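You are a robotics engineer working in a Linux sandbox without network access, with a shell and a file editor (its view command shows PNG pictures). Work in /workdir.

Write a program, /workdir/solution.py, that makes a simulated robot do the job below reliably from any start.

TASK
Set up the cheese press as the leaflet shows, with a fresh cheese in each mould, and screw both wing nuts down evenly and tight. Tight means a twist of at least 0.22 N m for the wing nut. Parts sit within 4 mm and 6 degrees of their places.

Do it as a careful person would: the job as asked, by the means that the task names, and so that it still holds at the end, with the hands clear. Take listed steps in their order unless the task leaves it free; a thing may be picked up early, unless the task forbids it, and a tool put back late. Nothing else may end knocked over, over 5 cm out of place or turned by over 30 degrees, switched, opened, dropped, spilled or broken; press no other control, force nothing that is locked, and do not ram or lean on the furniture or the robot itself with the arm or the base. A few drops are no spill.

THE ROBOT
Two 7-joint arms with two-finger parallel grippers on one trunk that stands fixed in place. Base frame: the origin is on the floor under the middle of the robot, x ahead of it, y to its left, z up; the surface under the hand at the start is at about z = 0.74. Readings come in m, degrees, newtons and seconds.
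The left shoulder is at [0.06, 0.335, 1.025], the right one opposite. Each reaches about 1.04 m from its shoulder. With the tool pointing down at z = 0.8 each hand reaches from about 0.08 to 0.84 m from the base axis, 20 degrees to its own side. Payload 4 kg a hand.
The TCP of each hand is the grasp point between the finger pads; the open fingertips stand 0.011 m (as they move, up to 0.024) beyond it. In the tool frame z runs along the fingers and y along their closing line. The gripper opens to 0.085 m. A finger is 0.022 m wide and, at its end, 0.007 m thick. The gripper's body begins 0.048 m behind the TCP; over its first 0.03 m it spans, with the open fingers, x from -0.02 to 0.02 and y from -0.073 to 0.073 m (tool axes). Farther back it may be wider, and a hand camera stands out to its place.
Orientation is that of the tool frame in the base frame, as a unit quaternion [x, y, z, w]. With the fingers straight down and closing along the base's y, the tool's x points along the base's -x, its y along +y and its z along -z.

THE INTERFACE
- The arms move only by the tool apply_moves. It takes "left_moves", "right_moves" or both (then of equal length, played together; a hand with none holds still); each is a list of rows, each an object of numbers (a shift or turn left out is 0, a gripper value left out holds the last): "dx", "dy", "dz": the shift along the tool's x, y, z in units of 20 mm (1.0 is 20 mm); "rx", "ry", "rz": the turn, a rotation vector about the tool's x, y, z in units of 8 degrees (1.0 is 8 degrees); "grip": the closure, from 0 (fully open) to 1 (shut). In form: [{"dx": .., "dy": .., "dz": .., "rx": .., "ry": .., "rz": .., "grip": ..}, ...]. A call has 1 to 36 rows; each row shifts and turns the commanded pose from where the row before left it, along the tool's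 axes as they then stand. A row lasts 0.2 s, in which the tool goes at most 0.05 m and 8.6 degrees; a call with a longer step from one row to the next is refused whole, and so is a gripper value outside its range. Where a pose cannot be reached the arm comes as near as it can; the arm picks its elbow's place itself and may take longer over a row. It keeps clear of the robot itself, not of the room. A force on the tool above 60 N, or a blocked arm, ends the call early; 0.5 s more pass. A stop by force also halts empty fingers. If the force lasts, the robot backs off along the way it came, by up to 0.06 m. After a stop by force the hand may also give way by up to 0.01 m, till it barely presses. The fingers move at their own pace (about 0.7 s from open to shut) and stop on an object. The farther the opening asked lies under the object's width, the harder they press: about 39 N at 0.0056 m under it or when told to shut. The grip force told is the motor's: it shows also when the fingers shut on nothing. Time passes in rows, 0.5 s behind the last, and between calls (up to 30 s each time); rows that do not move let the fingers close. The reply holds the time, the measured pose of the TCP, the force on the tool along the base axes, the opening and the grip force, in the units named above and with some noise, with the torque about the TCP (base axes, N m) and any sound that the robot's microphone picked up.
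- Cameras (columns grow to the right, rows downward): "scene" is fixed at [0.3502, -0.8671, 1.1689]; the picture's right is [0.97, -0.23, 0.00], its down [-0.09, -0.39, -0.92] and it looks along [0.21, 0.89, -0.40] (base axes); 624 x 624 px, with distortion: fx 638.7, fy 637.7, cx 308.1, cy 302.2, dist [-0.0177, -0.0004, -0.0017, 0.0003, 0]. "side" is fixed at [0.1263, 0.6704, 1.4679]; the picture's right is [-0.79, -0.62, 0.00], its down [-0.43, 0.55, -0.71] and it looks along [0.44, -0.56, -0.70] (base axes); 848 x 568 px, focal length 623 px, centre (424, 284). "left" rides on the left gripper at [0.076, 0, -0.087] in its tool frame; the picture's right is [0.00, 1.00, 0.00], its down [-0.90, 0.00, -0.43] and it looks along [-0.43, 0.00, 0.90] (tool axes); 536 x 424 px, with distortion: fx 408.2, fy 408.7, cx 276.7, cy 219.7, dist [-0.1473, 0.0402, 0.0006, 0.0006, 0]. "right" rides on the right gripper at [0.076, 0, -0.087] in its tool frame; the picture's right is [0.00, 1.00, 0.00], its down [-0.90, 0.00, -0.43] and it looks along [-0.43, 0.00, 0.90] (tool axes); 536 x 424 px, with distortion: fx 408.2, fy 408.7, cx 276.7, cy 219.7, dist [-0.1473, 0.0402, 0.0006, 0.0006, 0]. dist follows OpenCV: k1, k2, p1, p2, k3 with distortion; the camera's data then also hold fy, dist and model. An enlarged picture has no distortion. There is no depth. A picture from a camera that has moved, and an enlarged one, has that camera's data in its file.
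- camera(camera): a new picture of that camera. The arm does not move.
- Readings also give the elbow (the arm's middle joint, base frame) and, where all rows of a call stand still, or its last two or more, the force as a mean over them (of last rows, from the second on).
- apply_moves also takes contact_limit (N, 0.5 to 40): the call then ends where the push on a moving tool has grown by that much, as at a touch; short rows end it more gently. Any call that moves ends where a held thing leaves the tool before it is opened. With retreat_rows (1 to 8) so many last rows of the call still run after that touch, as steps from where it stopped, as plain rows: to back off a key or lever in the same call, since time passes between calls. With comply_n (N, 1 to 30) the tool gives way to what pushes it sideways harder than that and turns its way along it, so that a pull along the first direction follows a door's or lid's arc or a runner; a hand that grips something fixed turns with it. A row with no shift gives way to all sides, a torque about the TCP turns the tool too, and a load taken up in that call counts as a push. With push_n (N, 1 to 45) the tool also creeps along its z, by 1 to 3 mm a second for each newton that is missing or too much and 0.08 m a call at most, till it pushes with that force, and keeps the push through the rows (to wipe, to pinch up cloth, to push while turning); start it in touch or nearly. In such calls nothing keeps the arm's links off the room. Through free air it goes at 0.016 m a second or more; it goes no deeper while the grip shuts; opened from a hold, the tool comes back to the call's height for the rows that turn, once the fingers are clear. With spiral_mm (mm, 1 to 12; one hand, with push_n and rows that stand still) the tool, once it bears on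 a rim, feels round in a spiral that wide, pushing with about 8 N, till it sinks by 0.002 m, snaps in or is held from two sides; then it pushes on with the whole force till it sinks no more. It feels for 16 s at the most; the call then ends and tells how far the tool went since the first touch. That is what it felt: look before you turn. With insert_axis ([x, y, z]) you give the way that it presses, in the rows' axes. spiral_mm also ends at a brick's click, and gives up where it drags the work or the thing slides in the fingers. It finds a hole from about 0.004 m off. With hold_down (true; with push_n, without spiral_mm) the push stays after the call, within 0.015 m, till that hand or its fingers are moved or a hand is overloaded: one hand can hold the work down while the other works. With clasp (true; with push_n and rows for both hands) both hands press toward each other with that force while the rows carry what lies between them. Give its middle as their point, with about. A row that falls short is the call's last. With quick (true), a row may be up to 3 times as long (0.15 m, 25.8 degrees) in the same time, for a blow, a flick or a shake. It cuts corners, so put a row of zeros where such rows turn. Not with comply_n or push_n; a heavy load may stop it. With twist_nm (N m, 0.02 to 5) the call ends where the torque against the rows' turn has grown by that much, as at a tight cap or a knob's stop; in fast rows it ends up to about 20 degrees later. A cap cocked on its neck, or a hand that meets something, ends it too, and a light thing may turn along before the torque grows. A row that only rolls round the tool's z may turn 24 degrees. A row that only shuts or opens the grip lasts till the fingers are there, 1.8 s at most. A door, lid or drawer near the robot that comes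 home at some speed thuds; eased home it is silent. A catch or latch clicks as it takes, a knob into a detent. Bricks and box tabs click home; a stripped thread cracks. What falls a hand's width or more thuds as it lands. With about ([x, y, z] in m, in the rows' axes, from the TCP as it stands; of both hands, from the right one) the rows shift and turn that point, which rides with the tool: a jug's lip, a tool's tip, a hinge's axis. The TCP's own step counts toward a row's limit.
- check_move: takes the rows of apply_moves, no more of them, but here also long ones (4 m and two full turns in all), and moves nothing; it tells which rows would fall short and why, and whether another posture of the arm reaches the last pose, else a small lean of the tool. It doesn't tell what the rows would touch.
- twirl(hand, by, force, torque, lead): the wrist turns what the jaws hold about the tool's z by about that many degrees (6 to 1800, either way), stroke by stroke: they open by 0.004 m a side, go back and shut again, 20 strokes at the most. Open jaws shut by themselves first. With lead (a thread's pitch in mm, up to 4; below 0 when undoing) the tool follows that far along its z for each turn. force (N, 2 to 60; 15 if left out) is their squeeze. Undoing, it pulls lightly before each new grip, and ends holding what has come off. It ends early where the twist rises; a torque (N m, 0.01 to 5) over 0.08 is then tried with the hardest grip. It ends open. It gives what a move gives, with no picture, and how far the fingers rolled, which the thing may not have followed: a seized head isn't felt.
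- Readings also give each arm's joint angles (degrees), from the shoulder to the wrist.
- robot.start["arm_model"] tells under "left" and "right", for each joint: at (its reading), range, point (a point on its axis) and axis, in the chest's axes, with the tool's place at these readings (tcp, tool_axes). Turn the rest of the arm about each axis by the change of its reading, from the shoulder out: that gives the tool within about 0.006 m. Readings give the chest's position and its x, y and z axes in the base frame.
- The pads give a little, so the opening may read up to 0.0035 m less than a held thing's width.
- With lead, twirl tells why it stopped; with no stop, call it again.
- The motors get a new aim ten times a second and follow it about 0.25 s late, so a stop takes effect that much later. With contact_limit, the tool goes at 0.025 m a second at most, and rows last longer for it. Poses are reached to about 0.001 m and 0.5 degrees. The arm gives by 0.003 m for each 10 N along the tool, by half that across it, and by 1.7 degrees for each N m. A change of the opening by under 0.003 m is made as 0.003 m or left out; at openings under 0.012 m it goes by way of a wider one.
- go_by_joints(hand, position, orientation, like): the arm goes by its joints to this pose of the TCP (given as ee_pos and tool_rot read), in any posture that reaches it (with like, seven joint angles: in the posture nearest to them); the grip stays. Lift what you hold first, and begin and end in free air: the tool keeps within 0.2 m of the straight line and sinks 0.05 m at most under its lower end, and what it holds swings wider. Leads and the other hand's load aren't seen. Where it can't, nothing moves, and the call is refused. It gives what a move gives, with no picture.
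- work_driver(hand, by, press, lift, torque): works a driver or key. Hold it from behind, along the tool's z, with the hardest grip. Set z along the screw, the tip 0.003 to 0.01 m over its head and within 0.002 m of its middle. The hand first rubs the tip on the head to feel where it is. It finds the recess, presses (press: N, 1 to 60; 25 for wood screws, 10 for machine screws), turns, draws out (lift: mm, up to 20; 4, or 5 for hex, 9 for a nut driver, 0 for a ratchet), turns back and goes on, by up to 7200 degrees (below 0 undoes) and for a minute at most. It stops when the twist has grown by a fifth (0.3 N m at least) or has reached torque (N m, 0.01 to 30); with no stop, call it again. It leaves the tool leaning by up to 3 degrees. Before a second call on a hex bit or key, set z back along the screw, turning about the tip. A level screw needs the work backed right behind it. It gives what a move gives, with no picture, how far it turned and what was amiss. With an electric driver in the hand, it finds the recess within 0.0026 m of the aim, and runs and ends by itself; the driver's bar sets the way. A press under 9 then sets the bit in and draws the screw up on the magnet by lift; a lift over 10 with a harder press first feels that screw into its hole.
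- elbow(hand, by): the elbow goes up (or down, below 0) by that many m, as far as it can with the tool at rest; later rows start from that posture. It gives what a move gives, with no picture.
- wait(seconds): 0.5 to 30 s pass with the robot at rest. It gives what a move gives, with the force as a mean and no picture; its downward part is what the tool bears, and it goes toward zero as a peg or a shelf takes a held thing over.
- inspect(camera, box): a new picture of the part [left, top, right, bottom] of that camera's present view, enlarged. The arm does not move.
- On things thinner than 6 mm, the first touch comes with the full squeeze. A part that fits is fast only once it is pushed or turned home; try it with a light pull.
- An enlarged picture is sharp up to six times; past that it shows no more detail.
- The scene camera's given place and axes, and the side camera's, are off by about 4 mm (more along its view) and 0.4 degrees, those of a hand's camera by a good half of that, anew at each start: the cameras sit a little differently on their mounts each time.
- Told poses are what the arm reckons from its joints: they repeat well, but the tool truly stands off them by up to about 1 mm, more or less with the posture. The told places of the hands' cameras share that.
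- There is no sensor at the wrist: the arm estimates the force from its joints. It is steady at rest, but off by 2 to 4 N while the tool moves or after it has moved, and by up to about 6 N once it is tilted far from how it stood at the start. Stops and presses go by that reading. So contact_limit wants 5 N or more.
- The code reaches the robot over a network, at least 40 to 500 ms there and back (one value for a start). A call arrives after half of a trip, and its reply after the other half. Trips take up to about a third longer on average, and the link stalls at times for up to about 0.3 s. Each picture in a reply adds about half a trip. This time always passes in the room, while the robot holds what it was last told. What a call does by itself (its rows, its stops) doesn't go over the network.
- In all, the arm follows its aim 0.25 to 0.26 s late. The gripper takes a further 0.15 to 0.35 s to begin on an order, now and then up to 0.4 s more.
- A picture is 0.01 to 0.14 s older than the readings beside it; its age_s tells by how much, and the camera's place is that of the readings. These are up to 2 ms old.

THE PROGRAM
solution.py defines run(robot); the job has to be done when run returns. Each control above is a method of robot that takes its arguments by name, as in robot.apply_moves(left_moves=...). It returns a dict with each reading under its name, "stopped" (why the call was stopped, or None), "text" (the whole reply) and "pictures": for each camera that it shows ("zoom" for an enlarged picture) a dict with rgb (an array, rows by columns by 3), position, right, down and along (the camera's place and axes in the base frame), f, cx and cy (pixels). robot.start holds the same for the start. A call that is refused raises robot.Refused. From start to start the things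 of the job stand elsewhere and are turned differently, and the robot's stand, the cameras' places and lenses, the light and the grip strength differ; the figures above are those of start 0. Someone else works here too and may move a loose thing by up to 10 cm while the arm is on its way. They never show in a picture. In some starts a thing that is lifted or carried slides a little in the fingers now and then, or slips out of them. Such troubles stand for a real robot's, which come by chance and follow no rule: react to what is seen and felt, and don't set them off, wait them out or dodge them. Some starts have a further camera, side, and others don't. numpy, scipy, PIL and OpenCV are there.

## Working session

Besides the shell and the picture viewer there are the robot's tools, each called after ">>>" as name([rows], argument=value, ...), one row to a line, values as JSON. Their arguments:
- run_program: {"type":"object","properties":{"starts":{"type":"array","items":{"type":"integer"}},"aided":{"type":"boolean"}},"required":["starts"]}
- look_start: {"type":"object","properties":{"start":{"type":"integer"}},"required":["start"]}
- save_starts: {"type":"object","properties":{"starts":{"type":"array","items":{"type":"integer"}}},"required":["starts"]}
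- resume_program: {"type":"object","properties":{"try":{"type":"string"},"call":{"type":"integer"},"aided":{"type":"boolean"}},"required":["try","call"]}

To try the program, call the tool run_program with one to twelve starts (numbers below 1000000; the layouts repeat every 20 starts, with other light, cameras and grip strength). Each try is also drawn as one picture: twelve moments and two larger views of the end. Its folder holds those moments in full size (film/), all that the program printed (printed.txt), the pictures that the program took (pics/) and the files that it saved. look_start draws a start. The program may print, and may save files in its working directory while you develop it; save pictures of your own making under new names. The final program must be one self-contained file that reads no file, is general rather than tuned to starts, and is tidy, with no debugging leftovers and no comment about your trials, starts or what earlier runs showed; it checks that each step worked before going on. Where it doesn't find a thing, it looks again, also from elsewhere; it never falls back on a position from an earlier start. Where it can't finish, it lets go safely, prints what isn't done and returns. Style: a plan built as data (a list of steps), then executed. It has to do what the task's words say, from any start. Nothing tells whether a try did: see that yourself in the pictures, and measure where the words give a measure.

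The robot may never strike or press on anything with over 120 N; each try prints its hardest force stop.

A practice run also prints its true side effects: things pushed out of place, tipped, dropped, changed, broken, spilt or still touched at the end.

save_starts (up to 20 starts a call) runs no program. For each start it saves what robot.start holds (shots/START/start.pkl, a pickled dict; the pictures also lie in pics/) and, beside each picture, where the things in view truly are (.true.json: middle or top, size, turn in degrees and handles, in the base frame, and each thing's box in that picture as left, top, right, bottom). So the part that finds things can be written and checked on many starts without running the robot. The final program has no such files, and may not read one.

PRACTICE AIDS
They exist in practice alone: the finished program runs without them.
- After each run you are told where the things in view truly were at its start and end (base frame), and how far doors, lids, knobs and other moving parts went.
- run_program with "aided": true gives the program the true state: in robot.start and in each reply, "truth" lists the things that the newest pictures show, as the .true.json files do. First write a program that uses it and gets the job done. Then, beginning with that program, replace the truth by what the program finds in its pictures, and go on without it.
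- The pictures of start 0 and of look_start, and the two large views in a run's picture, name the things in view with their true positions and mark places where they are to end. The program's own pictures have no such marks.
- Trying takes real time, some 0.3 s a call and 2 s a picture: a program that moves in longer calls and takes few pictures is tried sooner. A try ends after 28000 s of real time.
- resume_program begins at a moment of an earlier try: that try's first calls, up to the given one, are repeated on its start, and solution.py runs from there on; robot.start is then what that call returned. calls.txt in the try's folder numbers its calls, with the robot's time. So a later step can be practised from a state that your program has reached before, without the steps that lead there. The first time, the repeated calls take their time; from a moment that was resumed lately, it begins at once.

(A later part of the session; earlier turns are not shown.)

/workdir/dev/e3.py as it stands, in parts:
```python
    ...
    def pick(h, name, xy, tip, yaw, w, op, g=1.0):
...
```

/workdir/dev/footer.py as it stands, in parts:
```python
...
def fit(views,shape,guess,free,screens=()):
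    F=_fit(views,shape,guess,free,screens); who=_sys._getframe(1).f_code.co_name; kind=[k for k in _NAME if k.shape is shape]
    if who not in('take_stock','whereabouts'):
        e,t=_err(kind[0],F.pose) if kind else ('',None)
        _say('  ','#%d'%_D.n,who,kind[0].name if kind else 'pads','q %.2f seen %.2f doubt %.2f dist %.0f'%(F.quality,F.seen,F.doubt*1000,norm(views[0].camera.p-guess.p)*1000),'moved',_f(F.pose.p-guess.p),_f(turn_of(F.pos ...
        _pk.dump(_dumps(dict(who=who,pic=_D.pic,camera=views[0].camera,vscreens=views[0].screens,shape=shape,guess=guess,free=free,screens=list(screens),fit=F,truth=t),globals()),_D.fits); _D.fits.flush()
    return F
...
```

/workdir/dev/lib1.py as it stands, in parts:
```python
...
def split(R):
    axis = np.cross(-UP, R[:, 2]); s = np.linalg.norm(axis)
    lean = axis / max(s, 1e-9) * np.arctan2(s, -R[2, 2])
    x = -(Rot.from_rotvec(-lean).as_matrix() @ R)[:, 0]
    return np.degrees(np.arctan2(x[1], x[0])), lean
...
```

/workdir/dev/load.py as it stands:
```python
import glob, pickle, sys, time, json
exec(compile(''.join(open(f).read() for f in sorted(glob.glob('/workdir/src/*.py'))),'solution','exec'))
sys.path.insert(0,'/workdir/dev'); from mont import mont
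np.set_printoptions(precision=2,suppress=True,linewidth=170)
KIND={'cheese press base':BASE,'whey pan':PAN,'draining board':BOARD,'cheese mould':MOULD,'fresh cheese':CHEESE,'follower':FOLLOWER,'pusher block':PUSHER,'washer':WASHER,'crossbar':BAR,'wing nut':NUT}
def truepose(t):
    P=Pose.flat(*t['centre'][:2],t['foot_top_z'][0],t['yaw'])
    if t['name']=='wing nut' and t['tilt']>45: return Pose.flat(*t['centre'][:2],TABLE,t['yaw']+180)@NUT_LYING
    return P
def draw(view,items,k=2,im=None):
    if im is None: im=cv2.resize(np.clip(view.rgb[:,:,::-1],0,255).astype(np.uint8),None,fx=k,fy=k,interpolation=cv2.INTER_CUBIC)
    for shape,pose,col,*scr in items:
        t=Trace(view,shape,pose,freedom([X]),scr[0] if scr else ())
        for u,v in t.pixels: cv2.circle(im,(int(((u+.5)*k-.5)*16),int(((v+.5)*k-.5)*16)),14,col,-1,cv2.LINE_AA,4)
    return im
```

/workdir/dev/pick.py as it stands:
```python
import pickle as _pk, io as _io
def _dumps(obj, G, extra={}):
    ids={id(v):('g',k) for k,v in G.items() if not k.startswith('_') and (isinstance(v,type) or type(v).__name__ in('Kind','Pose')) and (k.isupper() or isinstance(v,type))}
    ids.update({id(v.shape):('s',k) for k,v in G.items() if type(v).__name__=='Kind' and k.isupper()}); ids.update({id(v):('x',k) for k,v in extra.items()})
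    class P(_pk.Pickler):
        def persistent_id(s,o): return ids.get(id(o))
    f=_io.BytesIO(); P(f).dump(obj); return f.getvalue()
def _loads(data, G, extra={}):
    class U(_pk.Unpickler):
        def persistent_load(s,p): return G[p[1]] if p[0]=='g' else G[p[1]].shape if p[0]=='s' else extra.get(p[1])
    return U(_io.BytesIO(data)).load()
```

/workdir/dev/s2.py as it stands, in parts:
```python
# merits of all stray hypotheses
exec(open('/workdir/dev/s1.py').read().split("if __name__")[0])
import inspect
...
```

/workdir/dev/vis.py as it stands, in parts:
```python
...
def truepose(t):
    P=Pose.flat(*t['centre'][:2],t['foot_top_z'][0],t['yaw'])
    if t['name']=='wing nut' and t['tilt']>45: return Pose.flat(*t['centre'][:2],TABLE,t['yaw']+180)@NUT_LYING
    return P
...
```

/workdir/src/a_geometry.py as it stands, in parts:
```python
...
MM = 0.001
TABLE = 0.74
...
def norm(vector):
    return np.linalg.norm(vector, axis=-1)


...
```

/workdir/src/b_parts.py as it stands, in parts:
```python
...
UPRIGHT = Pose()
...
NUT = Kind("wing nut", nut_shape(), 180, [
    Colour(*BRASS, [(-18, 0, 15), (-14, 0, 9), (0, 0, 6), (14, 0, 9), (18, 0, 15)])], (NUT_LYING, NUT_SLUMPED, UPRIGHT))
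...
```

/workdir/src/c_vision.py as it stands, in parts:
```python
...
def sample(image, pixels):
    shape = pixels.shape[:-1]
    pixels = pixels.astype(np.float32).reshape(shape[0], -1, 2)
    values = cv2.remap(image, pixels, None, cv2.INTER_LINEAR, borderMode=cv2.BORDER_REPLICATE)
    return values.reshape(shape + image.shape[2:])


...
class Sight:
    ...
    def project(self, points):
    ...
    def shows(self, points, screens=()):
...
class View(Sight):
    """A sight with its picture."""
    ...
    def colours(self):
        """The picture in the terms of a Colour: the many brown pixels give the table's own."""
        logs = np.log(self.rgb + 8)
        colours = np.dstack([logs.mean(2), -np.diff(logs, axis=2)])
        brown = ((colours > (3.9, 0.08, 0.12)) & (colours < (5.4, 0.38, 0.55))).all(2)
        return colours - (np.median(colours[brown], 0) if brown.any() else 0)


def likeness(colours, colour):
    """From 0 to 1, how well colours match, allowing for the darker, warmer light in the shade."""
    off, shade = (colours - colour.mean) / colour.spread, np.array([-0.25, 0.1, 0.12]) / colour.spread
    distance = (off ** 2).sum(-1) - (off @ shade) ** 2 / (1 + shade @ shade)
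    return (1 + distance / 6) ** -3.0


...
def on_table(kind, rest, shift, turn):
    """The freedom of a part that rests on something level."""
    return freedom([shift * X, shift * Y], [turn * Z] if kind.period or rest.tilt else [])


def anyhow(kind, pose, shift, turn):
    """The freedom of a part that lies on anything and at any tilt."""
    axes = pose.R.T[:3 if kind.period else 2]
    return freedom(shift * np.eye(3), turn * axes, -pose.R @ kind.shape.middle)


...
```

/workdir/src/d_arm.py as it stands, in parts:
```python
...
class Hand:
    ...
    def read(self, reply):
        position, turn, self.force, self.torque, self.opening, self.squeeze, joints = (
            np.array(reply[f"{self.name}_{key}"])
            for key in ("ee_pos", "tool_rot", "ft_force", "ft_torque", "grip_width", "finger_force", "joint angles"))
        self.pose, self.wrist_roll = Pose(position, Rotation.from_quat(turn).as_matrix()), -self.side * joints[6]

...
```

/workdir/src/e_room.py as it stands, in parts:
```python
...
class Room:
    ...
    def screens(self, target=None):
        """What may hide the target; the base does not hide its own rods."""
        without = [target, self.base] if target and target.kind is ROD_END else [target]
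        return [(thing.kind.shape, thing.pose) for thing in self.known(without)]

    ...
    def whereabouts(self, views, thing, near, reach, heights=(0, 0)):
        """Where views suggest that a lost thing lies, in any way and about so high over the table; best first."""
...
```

```bash
cd /workdir; for s in 5 16 8; do echo "== $s"; grep -v "check_hold\|calibrate" runs/033_start$s/log.txt | cut -c1-200 | tail -45; done; grep -v "check_hold\|calibrate" runs/033_start14/log.txt | cut -c1-200 | head -22
```

```text
== 5
46 112s DONE 0 find the parts cpu 56
46 112s  pick wing nut right cost 11.8 (364 -489 764) yaw 169 lean 30 -> (624 -250 766) yaw 180 lean 32 table
48 133s    #20 locate wing nut q 0.73 seen 0.66 doubt 0.34 dist 149 moved (0.4 -1.8 0.0) (-1.0 0.2 0.9) err(1.2 -1.0 -0.0) dyaw 0.8 tilt 90.0/90
48 133s    #20 locate wing nut q 0.36 seen 0.66 doubt 0.20 dist 145 moved (-2.8 0.1 0.0) (-0.0 0.0 -3.0) err(-2.3 0.2 -1.7) dyaw -3.1 tilt 119.5/90
50 139s    feel off (-0.0 0.3 -0.4) rot (-0.1 0.1 -0.1) F [ 0.2 -0.1 -0.1]
52 142s    grasp True 0.048 [ 0.3  0.4 -0.2] [(90, [0.74, 0.758])]
53 144s    held 0.048 38.4
56 152s    feel off (-0.1 -0.3 0.4) rot (-0.0 -0.2 0.2) F [-0.6 -1.4  2.6]
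59 156s  pick wing nut right cost 0.1 (630 -250 766) yaw -180 lean 0 -> (553 -143 921) yaw -92 lean 0 fine
61 159s    #23 locate wing nut q 0.80 seen 0.65 doubt 0.15 dist 182 moved (-4.2 0.3 0.0) (0.0 0.0 2.2) err(-0.3 -0.9 0.5) dyaw 0.3 tilt 0.0/0
62 164s    feel off (0.2 -0.4 -0.5) rot (0.1 0.1 0.1) F [ 0.  -0.9  0.6]
64 168s    grasp True 0.0477 [ 0.  -0.9  0.6] [(1, [0.74, 0.763])]
65 169s    held 0.0477 36.9
67 174s    #24 locate rod q 0.65 seen 2.02 doubt 0.26 dist 133 moved (1.2 -1.2 0.0) (0.0 0.0 0.0) err(0.2 -0.3 0.0)
69 178s    feel off (-0.0 -0.0 0.5) rot (-0.2 -0.0 0.2) F [-0.4 -0.9  0.2]
75 188s DONE 1 fit the right wing nut cpu 60
75 188s  pick wing nut right cost 21.8 (312 -292 763) yaw -167 lean 10 -> (507 -253 765) yaw 120 lean 40 table
77 193s    #26 locate wing nut q 0.71 seen 0.54 doubt 0.42 dist 162 moved (0.2 -2.1 0.0) (0.7 0.2 -1.3) err(-0.0 -0.4 0.0) dyaw -0.8 tilt 90.0/90
77 193s    #26 locate wing nut q 0.31 seen 0.55 doubt 0.27 dist 159 moved (-0.0 -1.4 0.0) (0.0 0.0 -3.4) err(-0.2 0.7 -1.7) dyaw -3.0 tilt 119.5/90
77 193s    replan 0.0639 0.1
77 193s  pick wing nut right cost 21.4 (314 -294 764) yaw -168 lean 20 -> (603 -249 764) yaw 150 lean 20 table
79 196s    #27 locate wing nut q 0.73 seen 0.54 doubt 0.37 dist 156 moved (0.5 0.2 0.0) (0.9 0.2 -0.2) err(0.5 -0.2 0.0) dyaw -1.0 tilt 90.0/90
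79 196s    #27 locate wing nut q 0.35 seen 0.56 doubt 0.25 dist 154 moved (1.1 -0.3 0.0) (0.0 0.0 -7.1) err(1.0 0.6 -1.7) dyaw -8.0 tilt 119.5/90
80 201s    feel off (-0.4 -0.3 0.1) rot (-0.2 0.1 0.0) F [-1.4 -0.4 -1.3]
82 204s    grasp True 0.048 [-1.4 -0.4 -1.2] [(90, [0.74, 0.758])]
83 206s    held 0.048 37.1
86 214s    feel off (-0.1 0.5 0.9) rot (0.1 -0.1 0.1) F [ 0.  -0.4  0.8]
89 217s  pick wing nut right cost 12.9 (600 -247 762) yaw -30 lean 0 -> (627 -250 766) yaw 180 lean 62 table
91 226s    #30 locate wing nut q 0.73 seen 0.69 doubt 0.30 dist 184 moved (0.3 2.4 0.0) (-13.8 7.9 -0.4) err(0.1 -1.0 -0.0) dyaw -0.3 tilt 90.1/90
91 226s    #30 locate wing nut q 0.50 seen 0.51 doubt 0.25 dist 179 moved (2.6 2.6 0.0) (0.0 0.0 4.9) err(2.0 -1.6 -1.7) dyaw 5.0 tilt 119.5/90
92 231s    feel off (0.1 -0.0 0.6) rot (-0.2 0.1 0.4) F [ 0.7 -1.1 -1. ]
94 234s    grasp True 0.0471 [ 0.6 -1.3  1.6] [(90, [0.733, 0.764])]
95 235s    held 0.0471 37.5
98 248s    stop stopped in row 10 (right hand): CONTACT F [0.0, -0.7, 0.2] Tz 0.15
98 248s    feel off (-0.4 0.7 43.4) rot (0.5 -0.2 0.2) F [ 0.  -0.7  0.2]
99 248s TROUBLE Trouble the wing nut stays 42.9 mm above its place
103 261s    feel off (1.0 -0.6 0.4) rot (-0.4 0.1 -0.3) F [0.7 0.3 0.2]
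106 264s  pick wing nut right cost 1.6 (332 -253 768) yaw -60 lean 10 -> (563 83 922) yaw -77 lean 10 fine
108 273s    #35 locate wing nut q 0.75 seen 0.69 doubt 0.14 dist 190 moved (2.0 3.2 0.0) (0.0 0.0 -0.9) err(1.0 -0.3 0.5) dyaw -0.0 tilt 0.0/0
109 277s    feel off (1.0 -0.6 0.3) rot (0.0 -0.2 0.2) F [-0.2 -0.6 -0.4]
111 281s    grasp True 0.048 [-0.2 -0.6 -0.4] [(0, [0.74, 0.763])]
112 282s    held 0.048 37.7
114 286s    #36 locate rod q 0.61 seen 2.02 doubt 0.25 dist 139 moved (0.8 -1.2 0.0) (0.0 0.0 0.0) err(2.0 -1.5 0.0)
116 291s    feel off (0.6 1.0 0.9) rot (0.1 -0.2 -0.0) F [0.8 0.3 2. ]
122 301s DONE 2 fit the left wing nut cpu 67
== 16
28 49s  stock base:(-0.1 1.0 0.5) leafle:) crossb:(0.1 1.0 0.0) whey p:(0.5 -0.0 0.0) draini:(0.5 1.6 -0.5) mould:(0.5 -0.5 0.0) cheese:(0.3 -0.9 1.0) follow:(0.3 -0.3 -0.5) pusher:(0.3 2.2 0.0) washe
28 49s DONE 0 find the parts cpu 42
28 49s  pick wing nut right cost 11.4 (675 -130 764) yaw -142 lean 40 -> (384 -300 769) yaw 180 lean 22 table
30 84s    #12 locate wing nut q 0.79 seen 0.61 doubt 0.87 dist 190 moved (-0.8 -0.1 0.0) (0.1 0.1 1.0) err(-0.9 0.1 -0.0) dyaw 0.2 tilt 90.0/90
30 84s    #12 locate wing nut q 0.48 seen 0.56 doubt 0.24 dist 186 moved (-1.1 0.9 0.0) (0.0 -0.0 3.3) err(-0.9 0.8 -1.7) dyaw 2.6 tilt 119.5/90
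31 89s    feel off (-0.3 -0.3 -0.6) rot (0.1 0.1 -0.2) F [-1.2 -1.  -0.2]
33 92s    grasp True 0.0481 [ 0.2 -0.6  2.3] [(90, [0.74, 0.758])]
34 94s    held 0.0481 36.5
37 103s    feel off (-0.1 0.0 -0.1) rot (-0.0 0.1 0.2) F [-0.4 -1.4  0.3]
40 106s  pick wing nut right cost 0.4 (381 -300 766) yaw 180 lean 0 -> (509 -112 921) yaw -95 lean 0 fine
42 109s    #15 locate wing nut q 0.81 seen 0.65 doubt 0.14 dist 184 moved (3.6 -0.3 0.0) (0.0 0.0 -5.0) err(0.2 0.7 0.5) dyaw -0.1 tilt 0.0/0
43 114s    feel off (-0.1 -0.0 -0.5) rot (0.1 0.1 -0.0) F [-1.2 -1.1 -0.7]
45 117s    grasp True 0.0475 [-0.8 -1.2 -0.7] [(1, [0.74, 0.764])]
46 119s    held 0.0475 37.0
48 123s    #16 locate rod q 0.69 seen 2.02 doubt 0.25 dist 133 moved (-0.4 0.0 0.0) (0.0 0.0 0.0) err(-0.1 1.0 0.0)
50 128s    feel off (0.0 -0.8 0.2) rot (-0.0 -0.0 -0.2) F [-2.5 -1.9  0.1]
56 137s DONE 1 fit the right wing nut cpu 47
== 8
28 45s  stock base:(-0.3 0.6 0.5) leafle:) crossb:(0.6 1.0 0.0) whey p:(-1.5 0.8 0.0) draini:(0.5 0.1 -0.5) mould:(-1.9 1.6 0.0) cheese:(-1.9 1.0 1.0) follow:(-0.8 0.8 -0.5) pusher:(0.7 0.3 0.0) washe
28 45s DONE 0 find the parts cpu 40
28 45s  pick wing nut right cost 12.2 (379 -287 764) yaw 133 lean 40 -> (495 194 763) yaw -150 lean 51 table
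30 81s    #12 locate wing nut q 0.81 seen 0.65 doubt 0.28 dist 139 moved (-0.8 -1.1 0.0) (0.2 -0.2 -0.3) err(-0.1 -0.2 -0.0) dyaw 0.4 tilt 90.0/90
30 81s    #12 locate wing nut q 0.33 seen 0.66 doubt 0.23 dist 135 moved (-2.1 -0.3 0.0) (-0.0 -0.0 4.6) err(-0.9 1.3 -1.7) dyaw 5.3 tilt 119.5/90
30 81s    replan 0.064 0.1
30 81s  pick wing nut right cost 11.8 (378 -288 764) yaw 132 lean 40 -> (380 -296 769) yaw 90 lean 22 table
32 84s    #13 locate wing nut q 0.80 seen 0.64 doubt 0.29 dist 140 moved (0.1 -0.1 0.0) (0.2 -0.2 -0.0) err(0.0 -0.3 -0.0) dyaw 0.4 tilt 90.0/90
32 84s    #13 locate wing nut q 0.33 seen 0.67 doubt 0.23 dist 136 moved (-1.3 -0.3 0.0) (-0.0 -0.0 5.8) err(-0.8 0.3 -1.7) dyaw 6.2 tilt 119.5/90
34 90s    feel off (0.3 0.2 0.0) rot (-0.0 0.0 -0.1) F [ 0.9 -0.9  0. ]
36 93s    grasp True 0.048 [ 0.8 -0.9  0.3] [(90, [0.74, 0.758])]
37 95s    held 0.048 37.3
40 103s    feel off (-0.3 0.6 -0.0) rot (-0.1 -0.2 -0.0) F [1.6 1.6 1.1]
43 106s  pick wing nut right cost 0.6 (380 -300 766) yaw -90 lean 0 -> (565 -161 921) yaw -105 lean 0 fine
45 114s    #16 locate wing nut q 0.86 seen 0.69 doubt 0.13 dist 179 moved (0.5 2.4 0.0) (0.0 0.0 1.6) err(0.2 -0.2 0.5) dyaw -0.3 tilt 0.0/0
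46 118s    feel off (0.1 -0.2 -0.4) rot (0.2 0.2 -0.2) F [ 0.5  1.6 -0.2]
48 121s    grasp True 0.0476 [0.  0.6 1.1] [(0, [0.74, 0.763])]
49 123s    held 0.0476 38.0
51 126s    #17 locate rod q 0.70 seen 2.02 doubt 0.24 dist 129 moved (-0.7 -0.9 0.0) (0.0 0.0 0.0) err(0.3 -0.3 0.0)
53 130s    feel off (-0.1 -0.1 0.4) rot (0.0 0.1 0.2) F [-0.5  0.8  0.6]
59 139s DONE 1 fit the right wing nut cpu 46
59 139s  pick wing nut right cost 22.1 (378 -449 763) yaw -77 lean 10 -> (376 -298 763) yaw 150 lean 10 table
61 146s    #19 locate wing nut q 0.83 seen 0.55 doubt 0.35 dist 159 moved (-1.8 -0.4 0.0) (0.1 -0.4 0.8) err(-0.3 0.2 0.0) dyaw -0.1 tilt 90.0/90
61 146s    #19 locate wing nut q 0.31 seen 0.57 doubt 0.26 dist 156 moved (-1.3 1.0 0.0) (-0.0 0.0 -7.6) err(-1.3 1.4 -1.7) dyaw -8.5 tilt 119.5/90
62 151s    feel off (-0.3 -0.4 -0.1) rot (-0.0 -0.0 -0.3) F [0.6 2.  0.3]
64 154s    grasp True 0.048 [0.6 2.1 0.2] [(90, [0.74, 0.758])]
65 155s    held 0.048 37.5
68 165s    feel off (-0.1 -0.5 0.9) rot (0.0 -0.1 0.0) F [1.3 1.5 0.1]
71 168s  pick wing nut right cost 13.5 (375 -298 762) yaw -30 lean 0 -> (380 -347 766) yaw 90 lean 62 table
73 176s    #22 locate wing nut q 0.80 seen 0.70 doubt 0.26 dist 178 moved (-1.9 -2.4 0.0) (14.1 -8.2 0.2) err(-0.3 0.2 -0.0) dyaw 0.0 tilt 90.0/90
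73 176s    #22 locate wing nut q 0.55 seen 0.48 doubt 0.25 dist 174 moved (-2.5 -4.1 0.0) (-0.0 -0.0 -9.2) err(0.2 -0.1 -1.7) dyaw -9.4 tilt 119.5/90
74 180s    feel off (0.1 -0.6 -0.5) rot (0.1 -0.0 -0.0) F [0.  0.2 0.7]
76 183s    grasp True 0.0467 [-0.3  0.3  2.9] [(90, [0.733, 0.764])]
77 185s    held 0.0467 37.2
81 200s    feel off (0.4 -0.3 -0.3) rot (-0.0 -0.0 -0.0) F [-0.2  1.8  3. ]
84 202s  pick wing nut right cost 0.7 (380 -350 766) yaw 90 lean 0 -> (566 68 921) yaw -75 lean 0 fine
86 206s    #25 locate wing nut q 0.88 seen 0.65 doubt 0.13 dist 179 moved (-0.2 3.7 0.0) (0.0 0.0 -2.5) err(-0.9 0.5 0.5) dyaw 0.2 tilt 0.0/0
87 211s    feel off (0.5 -0.6 0.0) rot (0.2 0.3 0.3) F [ 0.7  0.3 -0.7]
89 214s    grasp True 0.0476 [0.2 0.1 2.1] [(0, [0.74, 0.763])]
90 215s    held 0.0476 37.4
92 222s    #26 locate rod q 0.59 seen 2.02 doubt 0.24 dist 128 moved (1.4 -0.3 0.0) (0.0 0.0 0.0) err(-1.0 -0.6 0.0)
94 226s    feel off (-0.8 0.4 1.1) rot (0.1 0.1 0.0) F [-0.1  0.   1.9]
100 235s DONE 2 fit the left wing nut cpu 50
28 48s  stock base:(-2.2 -1.3 0.5) leafle:) crossb:(-2.6 -0.2 0.0) whey p:(1.1 0.8 0.0) draini:(-2.4 -1.0 -0.5) mould:(0.4 0.9 0.0) cheese:(1.2 1.2 1.0) follow:(1.2 1.2 -0.5) pusher:(-3.0 -0.2 0.0) wa
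28 48s DONE 0 find the parts cpu 42
28 48s  pick wing nut right cost 12.0 (451 -302 764) yaw -108 lean 20 -> (455 -293 764) yaw -90 lean 42 table
30 84s    #12 locate wing nut q 0.63 seen 0.57 doubt 0.61 dist 186 moved (1.8 -0.3 0.0) (-1.6 -5.0 -0.5) err(-1.4 -1.6 -0.0) dyaw 0.7 tilt 90.0/90
30 84s    #12 locate wing nut q 0.39 seen 0.54 doubt 0.26 dist 182 moved (1.7 -0.5 0.0) (-0.0 -0.0 -0.9) err(-1.5 -1.6 -1.7) dyaw 0.3 tilt 119.5/90
31 88s    feel off (0.1 0.0 0.2) rot (0.1 -0.3 -0.0) F [ 0.3 -1.2  1.1]
33 91s    grasp False 0.0 [ 1.1 -0.4  6.3] []
34 93s TROUBLE Missing the wing nut is not where it was
40 104s  stray 3 wing nut truly (462 -383 749) tilt 90 | 0.51 e3 t90a | 0.44 e4 t119 | 0.27 e221 t90 cpu 9
44 123s  stray 2 wing nut truly (462 -383 749) tilt 90 | 0.48 e2 t93a | 0.38 e3 t119 | 0.22 e6 t0 cpu 5
44 123s    #17 examine wing nut q 0.64 seen 1.23 doubt 0.34 dist 174 moved (-0.1 -0.1 -0.8) (-2.3 2.5 0.7) err(-1.7 -0.4 -0.2) dyaw -0.2 tilt 90.7/90
44 123s    #17 examine wing nut q 0.64 seen 1.25 doubt 0.34 dist 174 moved (-0.0 -0.0 -0.1) (-0.2 0.4 0.0) err(-1.7 -0.4 -0.2) dyaw -0.2 tilt 90.5/90
44 123s  pick wing nut right cost 22.3 (463 -380 767) yaw 169 lean 7 -> (477 -347 767) yaw 180 lean 10 table
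46 132s    #18 examine wing nut q 0.70 seen 0.55 doubt 1.29 dist 180 moved (-0.5 0.1 -0.9) (3.1 -0.1 -1.2) err(-2.5 -0.2 -1.8) dyaw -1.4 tilt 93.5/90
46 132s    #18 examine wing nut q 0.71 seen 0.61 doubt 1.19 dist 181 moved (-0.0 0.1 -0.0) (1.3 0.2 -0.4) err(-2.6 -0.1 -2.0) dyaw -1.8 tilt 94.8/90
47 137s    feel off (-0.6 0.5 0.3) rot (0.1 -0.2 0.1) F [-1.3 -0.1  2. ]
49 140s    grasp True 0.0159 [-0.3  1.2  3.8] [(93, [0.734, 0.764])]
50 141s    held 0.0159 40.3
53 148s    feel off (-0.3 -0.2 -0.9) rot (0.3 0.1 0.1) F [0.5 1.3 0.1]
56 151s  pick wing nut right cost 12.0 (480 -356 762) yaw 90 lean 0 -> (478 -347 766) yaw 120 lean 62 table
58 157s    #21 locate wing nut q 0.68 seen 0.66 doubt 0.34 dist 184 moved (-0.8 -0.9 0.0) (-0.1 -14.1 0.2) err(-2.0 -0.4 0.0) dyaw -1.0 tilt 90.0/90
58 157s    #21 locate wing nut q 0.53 seen 0.45 doubt 0.28 dist 180 moved (-2.7 0.2 0.0) (0.0 0.0 9.7) err(-2.4 0.9 -1.7) dyaw 8.4 tilt 119.5/90
```

```bash
cd /workdir
cat > dev/s1.py <<'E'
# offline whereabouts on saved cases
exec(open('/workdir/dev/load.py').read()); exec(open('/workdir/dev/pick.py').read())
def case(f):
    room,thing,vs,a,T=_loads(open(f,'rb').read(),globals()); return room,thing,[View(*v) for v in vs],a,T
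if __name__=='__main__':
  for f in sys.argv[1:]:
    room,thing,views,a,T=case(f); t0=time.process_time(); finds=room.whereabouts(views,thing,*a); out=[]
    for x in finds:
        c=x.pose(thing.kind.shape.middle)
        if len(out)<3 and all(norm(c-o[0])>.01 or abs(x.pose.tilt-o[1].pose.tilt)>20 for o in out): out.append((c,x))
    def q(x): return fit(views,thing.kind.shape,x.pose,anyhow(thing.kind,x.pose,.001,1),room.screens())
    print(f[5:-4],len(views),thing.kind.name[:8],*['t%d'%t['tilt'] for t in T],*['| %.2f q%.2f s%.1f e%.0f t%d%s'%(x.merit,q(x).quality,q(x).seen,1000*min([norm(c-t['centre']) for t in T],default=-.001),x.pose.tilt,'a'*x.awry) for c,x in out],'%.0fs'%(time.process_time()-t0),flush=True)
E
python dev/s1.py runs/033_start{4,11,14}/stray_*.pkl; ls runs/032*/stray* | wc -l
```

```text
033_start4/stray_101 2 wing nut t0 | 0.19 q0.25 s1.2 e193 t90 | 0.19 q0.22 s1.1 e192 t119 | 0.16 q0.22 s1.2 e191 t95a 10s
033_start4/stray_123 2 wing nut t0 | 0.28 q0.71 s1.4 e1 t0 | 0.21 q0.30 s0.8 e59 t119 | 0.21 q0.35 s0.6 e66 t101a 11s
033_start4/stray_145 2 wing nut t0 | 0.26 q0.64 s1.4 e1 t0 | 0.21 q0.28 s0.8 e59 t119 | 0.19 q0.34 s0.7 e53 t119 10s
033_start4/stray_167 2 wing nut t0 | 0.29 q0.71 s1.4 e1 t0 | 0.20 q0.29 s0.8 e59 t119 | 0.20 q0.34 s0.8 e53 t119 12s
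033_start4/stray_93 3 wing nut t0 | 0.44 q0.72 s2.1 e3 t0 | 0.30 q0.32 s1.7 e183 t90 | 0.29 q0.34 s1.7 e187 t119 12s
033_start4/stray_97 2 wing nut t0 | 0.30 q0.77 s1.4 e2 t0a | 0.21 q0.35 s1.0 e57 t90 | 0.20 q0.32 s0.7 e67 t101a 11s
033_start11/stray_118 2 wing nut t0 | 0.32 q0.78 s1.4 e1 t0 | 0.19 q0.27 s1.1 e5 t119 | 0.18 q0.28 s1.1 e66 t86a 11s
033_start11/stray_140 2 wing nut t0 | 0.34 q0.77 s1.4 e1 t0 | 0.20 q0.28 s1.1 e69 t90 | 0.19 q0.26 s1.1 e4 t119 9s
033_start11/stray_70 3 wing nut t0 | 0.46 q0.71 s2.1 e2 t0 | 0.27 q0.39 s1.7 e171 t88a | 0.27 q0.38 s1.7 e16 t119 18s
033_start11/stray_74 2 wing nut t0 | 0.32 q0.79 s1.4 e1 t0a | 0.21 q0.31 s1.1 e71 t90 | 0.20 q0.35 s1.1 e73 t103a 11s
033_start11/stray_96 2 wing nut t0 | 0.36 q0.77 s1.4 e1 t0 | 0.19 q0.31 s1.1 e69 t89a | 0.18 q0.32 s1.1 e70 t100a 12s
033_start14/stray_102 2 wing nut t0 | 0.31 q0.71 s1.4 e2 t0a | 0.18 q0.22 s1.1 e5 t90 | 0.16 q0.21 s1.2 e11 t119 9s
033_start14/stray_124 2 wing nut t0 | 0.31 q0.66 s1.4 e2 t0a | 0.18 q0.23 s1.1 e4 t90 | 0.16 q0.19 s1.1 e18 t119 9s
033_start14/stray_40 3 wing nut t90 | 0.51 q0.67 s1.8 e3 t90a | 0.44 q0.42 s1.7 e4 t119 | 0.27 q0.33 s1.7 e221 t90 15s
033_start14/stray_44 2 wing nut t90 | 0.48 q0.62 s1.2 e2 t93a | 0.38 q0.36 s1.1 e3 t119 | 0.22 q0.30 s1.4 e6 t0 8s
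033_start14/stray_76 3 wing nut t0 | 0.40 q0.68 s2.1 e3 t0 | 0.27 q0.34 s1.7 e148 t119 | 0.23 q0.33 s1.7 e149 t141a 11s
033_start14/stray_80 2 wing nut t0 | 0.25 q0.64 s1.4 e2 t2a | 0.19 q0.23 s1.1 e5 t90 | 0.18 q0.24 s1.1 e13 t119 7s
40
```

```bash
cd /workdir; cat > dev/s3.py <<'E'
exec(open('/workdir/dev/s1.py').read().split("if __name__")[0])
def tone(views,kind,pose,screens):
    skin=pose(kind.shape.skin*0.94+0.06*kind.shape.middle); skin=pose(kind.shape.skin); vals=[]
    for v in views:
        if not hasattr(v,'col'): v.col=v.colours().astype(np.float32)
        pts=skin[v.shows(skin,screens)]
        if len(pts)<3: continue
        px=v.project(pts); px=px+0.12*(px.mean(0)-px)
        vals.append(likeness(sample(v.col,px[:,None])[:,0],kind.colours[0]))
    return np.hstack(vals).mean() if vals else 0
rows=[]
for f in sys.argv[1:]:
    try: room,thing,views,a,T=case(f)
    except Exception as e: print(f,e); continue
    thing.pose=None
    if len(a)<3: a=(a[0],a[1],(0,max(0,a[0][2]-TABLE)+.025))
    try: finds=room.whereabouts(views,thing,*a)
    except Exception as e: print(f,a,e); continue
    out=[]
    for x in finds:
        c=x.pose(thing.kind.shape.middle)
        if len(out)<4 and all(norm(c-o[0])>.01 or abs(x.pose.tilt-o[1].pose.tilt)>20 for o in out): out.append((c,x))
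    def q(x): return fit(views,thing.kind.shape,x.pose,anyhow(thing.kind,x.pose,.001,1),room.screens())
    print(f[5:-4].replace('_start','s').replace('/stray',''),len(views),thing.kind.name[:6],*['t%d'%t['tilt'] for t in T],*['| %.2f q%.2f c%.2f e%.0f t%d%s'%(x.merit,q(x).quality,tone(views,thing.kind,x.pose,room.screens()),1000*min([norm(c-t['centre']) for t in T],default=-.001),x.pose.tilt,'a'*x.awry) for c,x in out],flush=True)
E
python - <<'E'
exec(open('/workdir/dev/s1.py').read().split("if __name__")[0])
for f in sorted(glob.glob('/workdir/runs/032*/stray*'))[:6]:
    room,thing,vs,a,T=_loads(open(f,'rb').read(),globals()); print(f,a,len(vs))
E
```

```text
/workdir/runs/032_start20/stray_100.pkl (0.33, array([0.37, 0.13]), array([0.71, 0.47]), [0.0, 0.013000000000000001, 0.026000000000000002, 0.038, 0.052000000000000005, 0.067, 0.082, 0.088, 0.094, 0.109]) 3
/workdir/runs/032_start20/stray_63.pkl (0.33, array([ 0.42, -0.15]), array([0.76, 0.19]), [0.0, 0.013000000000000001, 0.026000000000000002, 0.038, 0.052000000000000005, 0.067, 0.082, 0.088, 0.094, 0.109, 0.124, 0.14400000000000002, 0.155]) 3
/workdir/runs/032_start21/stray_142.pkl (0.33, array([ 0.36, -0.06]), array([0.7 , 0.28]), [0.0, 0.013000000000000001, 0.026000000000000002, 0.038, 0.052000000000000005, 0.067, 0.082, 0.088, 0.094, 0.109, 0.124]) 3
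/workdir/runs/032_start21/stray_175.pkl (0.33, array([ 0.47, -0.08]), array([0.81, 0.26]), [0.0, 0.013000000000000001, 0.026000000000000002, 0.038, 0.052000000000000005, 0.067, 0.082, 0.088, 0.094, 0.109]) 3
/workdir/runs/032_start21/stray_256.pkl (0.33, array([ 0.44, -0.16]), array([0.78, 0.18]), [0.0, 0.013000000000000001, 0.026000000000000002, 0.038, 0.052000000000000005, 0.067, 0.082, 0.088, 0.094, 0.109, 0.124, 0.14400000000000002, 0.155]) 3
/workdir/runs/032_start21/stray_265.pkl (0.33, array([ 0.45, -0.22]), array([0.79, 0.12]), [0.0, 0.013000000000000001, 0.026000000000000002, 0.038, 0.052000000000000005, 0.067]) 3
```

```bash
cd /workdir; python - <<'E'
s=open('dev/s3.py').read()
s=s.replace("if len(a)<3: a=(a[0],a[1],(0,max(0,a[0][2]-TABLE)+.025))","if len(a)==4: a=(np.r_[(a[1]+a[2])/2,0],.15,(0,max(a[3])))")
open('dev/s3.py','w').write(s)
E
ls runs/032*/stray* runs/033*/stray* > /tmp/l; (python dev/s3.py $(sed -n '1~2p' /tmp/l) > /tmp/o1 &  python dev/s3.py $(sed -n '2~2p' /tmp/l) > /tmp/o2; wait); sort /tmp/o1 /tmp/o2 | cut -c1-170
```

```text
Still running in the background as job /tmp/bash_jobs.1000/20dbd070c039 (pid 3191).
```

```bash
cat /tmp/bash_jobs.1000/20dbd070c039/stdout; cat /tmp/bash_jobs.1000/20dbd070c039/stderr | tail
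```

```text
032s20_100 3 mould t90 | 0.64 q0.74 c0.84 e2 t90a | 0.36 q0.34 c0.83 e12 t31a | 0.32 q0.66 c0.40 e313 t74a | 0.32 q0.24 c0.84 e6 t0
032s20_63 3 draini t0 | 0.67 q0.74 c0.77 e1 t0 | 0.43 q0.40 c0.72 e26 t0 | 0.29 q0.42 c0.49 e93 t0 | 0.27 q0.40 c0.52 e91 t0
032s21_142 3 cheese t180 | 0.72 q0.54 c0.90 e1 t0 | 0.51 q0.40 c0.53 e188 t0 | 0.40 q0.32 c0.61 e3 t89a | 0.40 q0.33 c0.89 e10 t34a
032s21_175 3 follow t0 | 0.74 q0.78 c0.79 e2 t0 | 0.45 q0.58 c0.25 e244 t169a | 0.45 q0.55 c0.26 e182 t166a | 0.43 q0.50 c0.27 e248 t124a
032s21_256 3 crossb t114 | 0.32 q0.43 c0.46 e21 t107a | 0.31 q0.39 c0.41 e49 t91a | 0.31 q0.42 c0.26 e157 t83a | 0.28 q0.33 c0.51 e25 t108a
032s21_265 3 crossb t114 | 0.45 q0.57 c0.50 e2 t105a | 0.31 q0.42 c0.48 e22 t79a | 0.31 q0.42 c0.54 e24 t111a | 0.30 q0.36 c0.52 e19 t89a
032s21_273 3 crossb t114 | 0.31 q0.40 c0.47 e19 t80a | 0.31 q0.35 c0.49 e31 t79a | 0.30 q0.39 c0.53 e25 t92a | 0.27 q0.29 c0.49 e27 t89a
032s21_281 3 crossb t114 | 0.32 q0.44 c0.46 e19 t80a | 0.30 q0.40 c0.52 e29 t91a | 0.29 q0.39 c0.40 e38 t90a
032s21_80 3 mould t0 | 0.77 q0.61 c0.81 e0 t0 | 0.33 q0.36 c0.45 e11 t80a | 0.29 q0.40 c0.25 e147 t91a
032s24_150 3 cheese t90 | 0.70 q0.71 c0.85 e2 t94a | 0.49 q0.36 c0.54 e180 t0 | 0.44 q0.27 c0.81 e3 t0 | 0.40 q0.31 c0.75 e2 t69a
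032s24_209 3 follow t0 | 0.64 q0.68 c0.84 e2 t0 | 0.44 q0.52 c0.25 e157 t168a | 0.33 q0.32 c0.64 e20 t128a
032s24_67 3 draini t0 | 0.65 q0.77 c0.84 e2 t0a | 0.49 q0.44 c0.85 e21 t0 | 0.30 q0.36 c0.69 e33 t0 | 0.28 q0.29 c0.72 e39 t0
032s25_127 3 cheese t0 | 0.78 q0.59 c0.84 e2 t0 | 0.40 q0.33 c0.83 e4 t97a | 0.25 q0.30 c0.24 e42 t74a | 0.25 q0.36 c0.07 e50 t97a
032s25_163 3 cheese t180 | 0.50 q0.57 c0.89 e2 t0 | 0.49 q0.37 c0.53 e198 t0 | 0.33 q0.38 c0.56 e193 t21a | 0.32 q0.38 c0.59 e196 t88a
032s25_215 3 cheese t180 | 0.57 q0.61 c0.88 e3 t0 | 0.36 q0.35 c0.74 e6 t100a | 0.33 q0.34 c0.83 e16 t43a | 0.23 q0.28 c0.43 e40 t71a
032s25_249 3 follow t0 | 0.75 q0.76 c0.77 e3 t0 | 0.24 q0.35 c0.28 e161 t0 | 0.19 q0.33 c0.54 e21 t106a
032s25_268 3 follow t0 | 0.74 q0.79 c0.88 e3 t0 | 0.47 q0.59 c0.30 e136 t162a | 0.44 q0.50 c0.33 e165 t171a
032s25_277 3 follow t0 | 0.76 q0.76 c0.86 e3 t0 | 0.30 q0.43 c0.49 e180 t113a
032s25_309 3 follow t0 | 0.51 q0.75 c0.54 e3 t0 | 0.27 q0.28 c0.46 e265 t136a | 0.27 q0.26 c0.48 e264 t147a | 0.26 q0.29 c0.43 e255 t147a
032s28_107 3 mould t0 | 0.70 q0.53 c0.82 e1 t0 | 0.30 q0.33 c0.45 e21 t43a | 0.24 q0.32 c0.39 e22 t58a | 0.23 q0.29 c0.29 e50 t89a
032s28_154 3 cheese t0 | 0.74 q0.55 c0.87 e3 t0 | 0.46 q0.39 c0.53 e187 t0 | 0.41 q0.32 c0.84 e10 t23a | 0.37 q0.33 c0.79 e6 t99a
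032s28_188 3 follow t136 | 0.69 q0.80 c0.74 e1 t135a | 0.46 q0.58 c0.30 e173 t167a | 0.44 q0.47 c0.69 e6 t18a | 0.44 q0.53 c0.31 e177 t140a
032s28_235 3 follow t0 | 0.72 q0.66 c0.88 e1 t0 | 0.61 q0.71 c0.88 e5 t176a | 0.50 q0.51 c0.87 e11 t6a | 0.47 q0.46 c0.77 e13 t132a
032s28_254 3 pusher | 0.40 q0.39 c0.39 e-1 t18a | 0.36 q0.33 c0.38 e-1 t0 | 0.36 q0.51 c0.50 e-1 t102a | 0.36 q0.36 c0.42 e-1 t58a
032s28_271 3 pusher | 0.35 q0.32 c0.34 e-1 t0 | 0.35 q0.31 c0.37 e-1 t20a | 0.35 q0.45 c0.33 e-1 t106a | 0.34 q0.39 c0.43 e-1 t101a
032s28_95 3 mould t0 | 0.70 q0.56 c0.82 e3 t0 | 0.42 q0.42 c0.54 e340 t32a | 0.39 q0.36 c0.38 e334 t0 | 0.38 q0.45 c0.70 e355 t33a
032s31_174 3 pusher t0 | 0.64 q0.70 c0.48 e2 t0 | 0.30 q0.38 c0.41 e3 t90a | 0.28 q0.42 c0.25 e220 t101a | 0.26 q0.37 c0.19 e218 t107a
032s31_210 3 pusher t0 | 0.60 q0.70 c0.63 e2 t0 | 0.46 q0.60 c0.61 e5 t20a | 0.35 q0.35 c0.47 e26 t0 | 0.35 q0.44 c0.39 e17 t90a
032s31_245 3 crossb t0 | 0.73 q0.76 c0.80 e2 t0 | 0.49 q0.66 c0.79 e26 t0 | 0.44 q0.63 c0.73 e36 t0
032s31_311 3 washer t0 | 0.86 q0.75 c0.95 e1 t0 | 0.46 q0.51 c0.16 e18 t80a | 0.41 q0.44 c0.22 e18 t72a | 0.19 q0.32 c0.60 e168 t28a
032s34_189 3 pusher t0 | 0.42 q0.52 c0.50 e865 t107a | 0.39 q0.41 c0.42 e889 t15a | 0.37 q0.53 c0.34 e884 t90a | 0.37 q0.41 c0.51 e863 t3a
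032s34_210 3 pusher t0 | 0.39 q0.40 c0.48 e862 t40a | 0.39 q0.44 c0.39 e852 t0a | 0.37 q0.48 c0.57 e872 t90a | 0.36 q0.35 c0.41 e878 t0
032s34_220 3 pusher t0 | 0.38 q0.49 c0.57 e872 t93a | 0.32 q0.34 c0.43 e870 t82a | 0.30 q0.38 c0.50 e863 t72a | 0.29 q0.36 c0.61 e869 t100a
032s34_241 3 pusher t90 t0 | 0.38 q0.38 c0.45 e858 t18a | 0.37 q0.52 c0.34 e867 t89a | 0.37 q0.49 c0.41 e854 t90a | 0.30 q0.38 c0.41 e857 t54a
032s34_81 3 mould t0 | 0.70 q0.54 c0.81 e1 t0 | 0.32 q0.50 c0.32 e131 t76a | 0.32 q0.33 c0.49 e16 t22a | 0.32 q0.32 c0.45 e17 t39a
032s36_103 3 mould t0 | 0.71 q0.54 c0.76 e1 t0 | 0.62 q0.39 c0.63 e13 t0 | 0.36 q0.33 c0.41 e79 t17a | 0.32 q0.37 c0.33 e34 t104a
032s36_136 3 cheese t90 | 0.70 q0.70 c0.68 e4 t90a | 0.50 q0.40 c0.52 e194 t0 | 0.46 q0.31 c0.80 e3 t0 | 0.30 q0.36 c0.45 e199 t102a
032s36_194 3 follow t0 | 0.69 q0.71 c0.84 e2 t0 | 0.45 q0.55 c0.37 e146 t154a | 0.45 q0.51 c0.39 e133 t143a
032s36_254 3 pusher t90 | 0.46 q0.75 c0.35 e2 t89a | 0.40 q0.57 c0.40 e228 t106a | 0.36 q0.49 c0.36 e16 t79a | 0.35 q0.35 c0.45 e234 t19a
032s36_271 3 pusher t90 | 0.51 q0.77 c0.54 e2 t89a | 0.41 q0.56 c0.41 e195 t106a | 0.34 q0.37 c0.54 e216 t75a | 0.33 q0.32 c0.39 e190 t0
033s11_118 2 wing n t0 | 0.32 q0.78 c0.31 e1 t0 | 0.19 q0.27 c0.27 e5 t119 | 0.18 q0.28 c0.25 e66 t86a | 0.18 q0.25 c0.28 e60 t90
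033s11_140 2 wing n t0 | 0.34 q0.77 c0.30 e1 t0 | 0.20 q0.28 c0.23 e69 t90 | 0.19 q0.26 c0.27 e4 t119 | 0.18 q0.31 c0.20 e73 t119
033s11_70 3 wing n t0 | 0.46 q0.71 c0.67 e2 t0 | 0.27 q0.39 c0.34 e171 t88a | 0.27 q0.38 c0.44 e16 t119 | 0.25 q0.39 c0.47 e15 t90
033s11_74 2 wing n t0 | 0.32 q0.79 c0.32 e1 t0a | 0.21 q0.31 c0.22 e71 t90 | 0.20 q0.35 c0.18 e73 t103a | 0.19 q0.31 c0.21 e73 t119
033s11_96 2 wing n t0 | 0.36 q0.77 c0.31 e1 t0 | 0.19 q0.31 c0.23 e69 t89a | 0.18 q0.32 c0.18 e70 t100a | 0.18 q0.24 c0.31 e8 t90
033s14_102 2 wing n t0 | 0.31 q0.71 c0.34 e2 t0a | 0.18 q0.22 c0.33 e5 t90 | 0.16 q0.21 c0.33 e11 t119 | 0.16 q0.24 c0.32 e12 t119
033s14_124 2 wing n t0 | 0.31 q0.66 c0.35 e2 t0a | 0.18 q0.23 c0.30 e4 t90 | 0.16 q0.19 c0.33 e18 t119 | 0.16 q0.22 c0.31 e14 t119
033s14_40 3 wing n t90 | 0.51 q0.67 c0.76 e3 t90a | 0.44 q0.42 c0.73 e4 t119 | 0.27 q0.33 c0.34 e221 t90 | 0.25 q0.30 c0.46 e229 t119
033s14_44 2 wing n t90 | 0.48 q0.62 c0.56 e2 t93a | 0.38 q0.36 c0.57 e3 t119 | 0.22 q0.30 c0.56 e6 t0 | 0.18 q0.22 c0.52 e22 t119
033s14_76 3 wing n t0 | 0.40 q0.68 c0.65 e3 t0 | 0.27 q0.34 c0.39 e148 t119 | 0.23 q0.33 c0.37 e149 t141a | 0.23 q0.40 c0.29 e119 t71a
033s14_80 2 wing n t0 | 0.25 q0.64 c0.32 e2 t2a | 0.19 q0.23 c0.29 e5 t90 | 0.18 q0.24 c0.31 e13 t119 | 0.14 q0.21 c0.29 e20 t90
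033s4_101 2 wing n t0 | 0.19 q0.25 c0.39 e193 t90 | 0.19 q0.22 c0.44 e192 t119 | 0.16 q0.22 c0.44 e191 t95a | 0.16 q0.22 c0.37 e222 t90
033s4_123 2 wing n t0 | 0.28 q0.71 c0.31 e1 t0 | 0.21 q0.30 c0.21 e59 t119 | 0.21 q0.35 c0.19 e66 t101a | 0.19 q0.35 c0.23 e53 t119
033s4_145 2 wing n t0 | 0.26 q0.64 c0.31 e1 t0 | 0.21 q0.28 c0.21 e59 t119 | 0.19 q0.34 c0.22 e53 t119 | 0.19 q0.31 c0.19 e67 t126a
033s4_167 2 wing n t0 | 0.29 q0.71 c0.31 e1 t0 | 0.20 q0.29 c0.21 e59 t119 | 0.20 q0.34 c0.22 e53 t119 | 0.19 q0.33 c0.19 e68 t106a
033s4_93 3 wing n t0 | 0.44 q0.72 c0.67 e3 t0 | 0.30 q0.32 c0.44 e183 t90 | 0.29 q0.34 c0.47 e187 t119 | 0.26 q0.37 c0.34 e157 t119
033s4_97 2 wing n t0 | 0.30 q0.77 c0.31 e2 t0a | 0.21 q0.35 c0.21 e57 t90 | 0.20 q0.32 c0.19 e67 t101a | 0.20 q0.27 c0.21 e59 t119
```

```bash
cd /workdir; cat > dev/s4.py <<'E'
exec(open('/workdir/dev/s1.py').read().split("if __name__")[0])
ims=[]
for f in sys.argv[1:]:
    room,thing,views,a,T=case(f); t=T[0]; P=truepose(t)
    F=fit(views,NUT.shape,P,on_table(NUT,UPRIGHT,.004,5)); P=F.pose
    for v in views[:2]:
        c=v.project(P(NUT.shape.middle)).astype(int).clip(60,v.size-60); raw=v.picture['rgb'][c[1]-60:c[1]+60,c[0]-60:c[0]+60,::-1]
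        ims.append(cv2.resize(raw,None,fx=3,fy=3,interpolation=cv2.INTER_CUBIC))
        col=v.colours().astype(np.float32); px=v.project(P(np.array(NUT.colours[0].spots)*MM)); print(f,sample(col,px[:,None])[:,0].round(2).tolist())
while len(ims)%4: ims.append(ims[0]*0)
cv2.imwrite('/workdir/dev/m1.png',np.vstack([np.hstack(ims[i:i+4]) for i in range(0,len(ims),4)]))
E
python dev/s4.py runs/033_start4/stray_{93,97}.pkl runs/033_start14/stray_{76,80}.pkl 2>&1 | sed 's/000000[0-9]*//g; s/99999[0-9]*//g' | cut -c1-260
```

```text
Traceback (most recent call last):
  File "/workdir/dev/s4.py", line 7, in <module>
    c=v.project(P(NUT.shape.middle)).astype(int).clip(60,v.size-60); raw=v.picture['rgb'][c[1]-60:c[1]+60,c[0]-60:c[0]+60,::-1]
                                                                         ^^^^^^^^^
AttributeError: 'View' object has no attribute 'picture'
```

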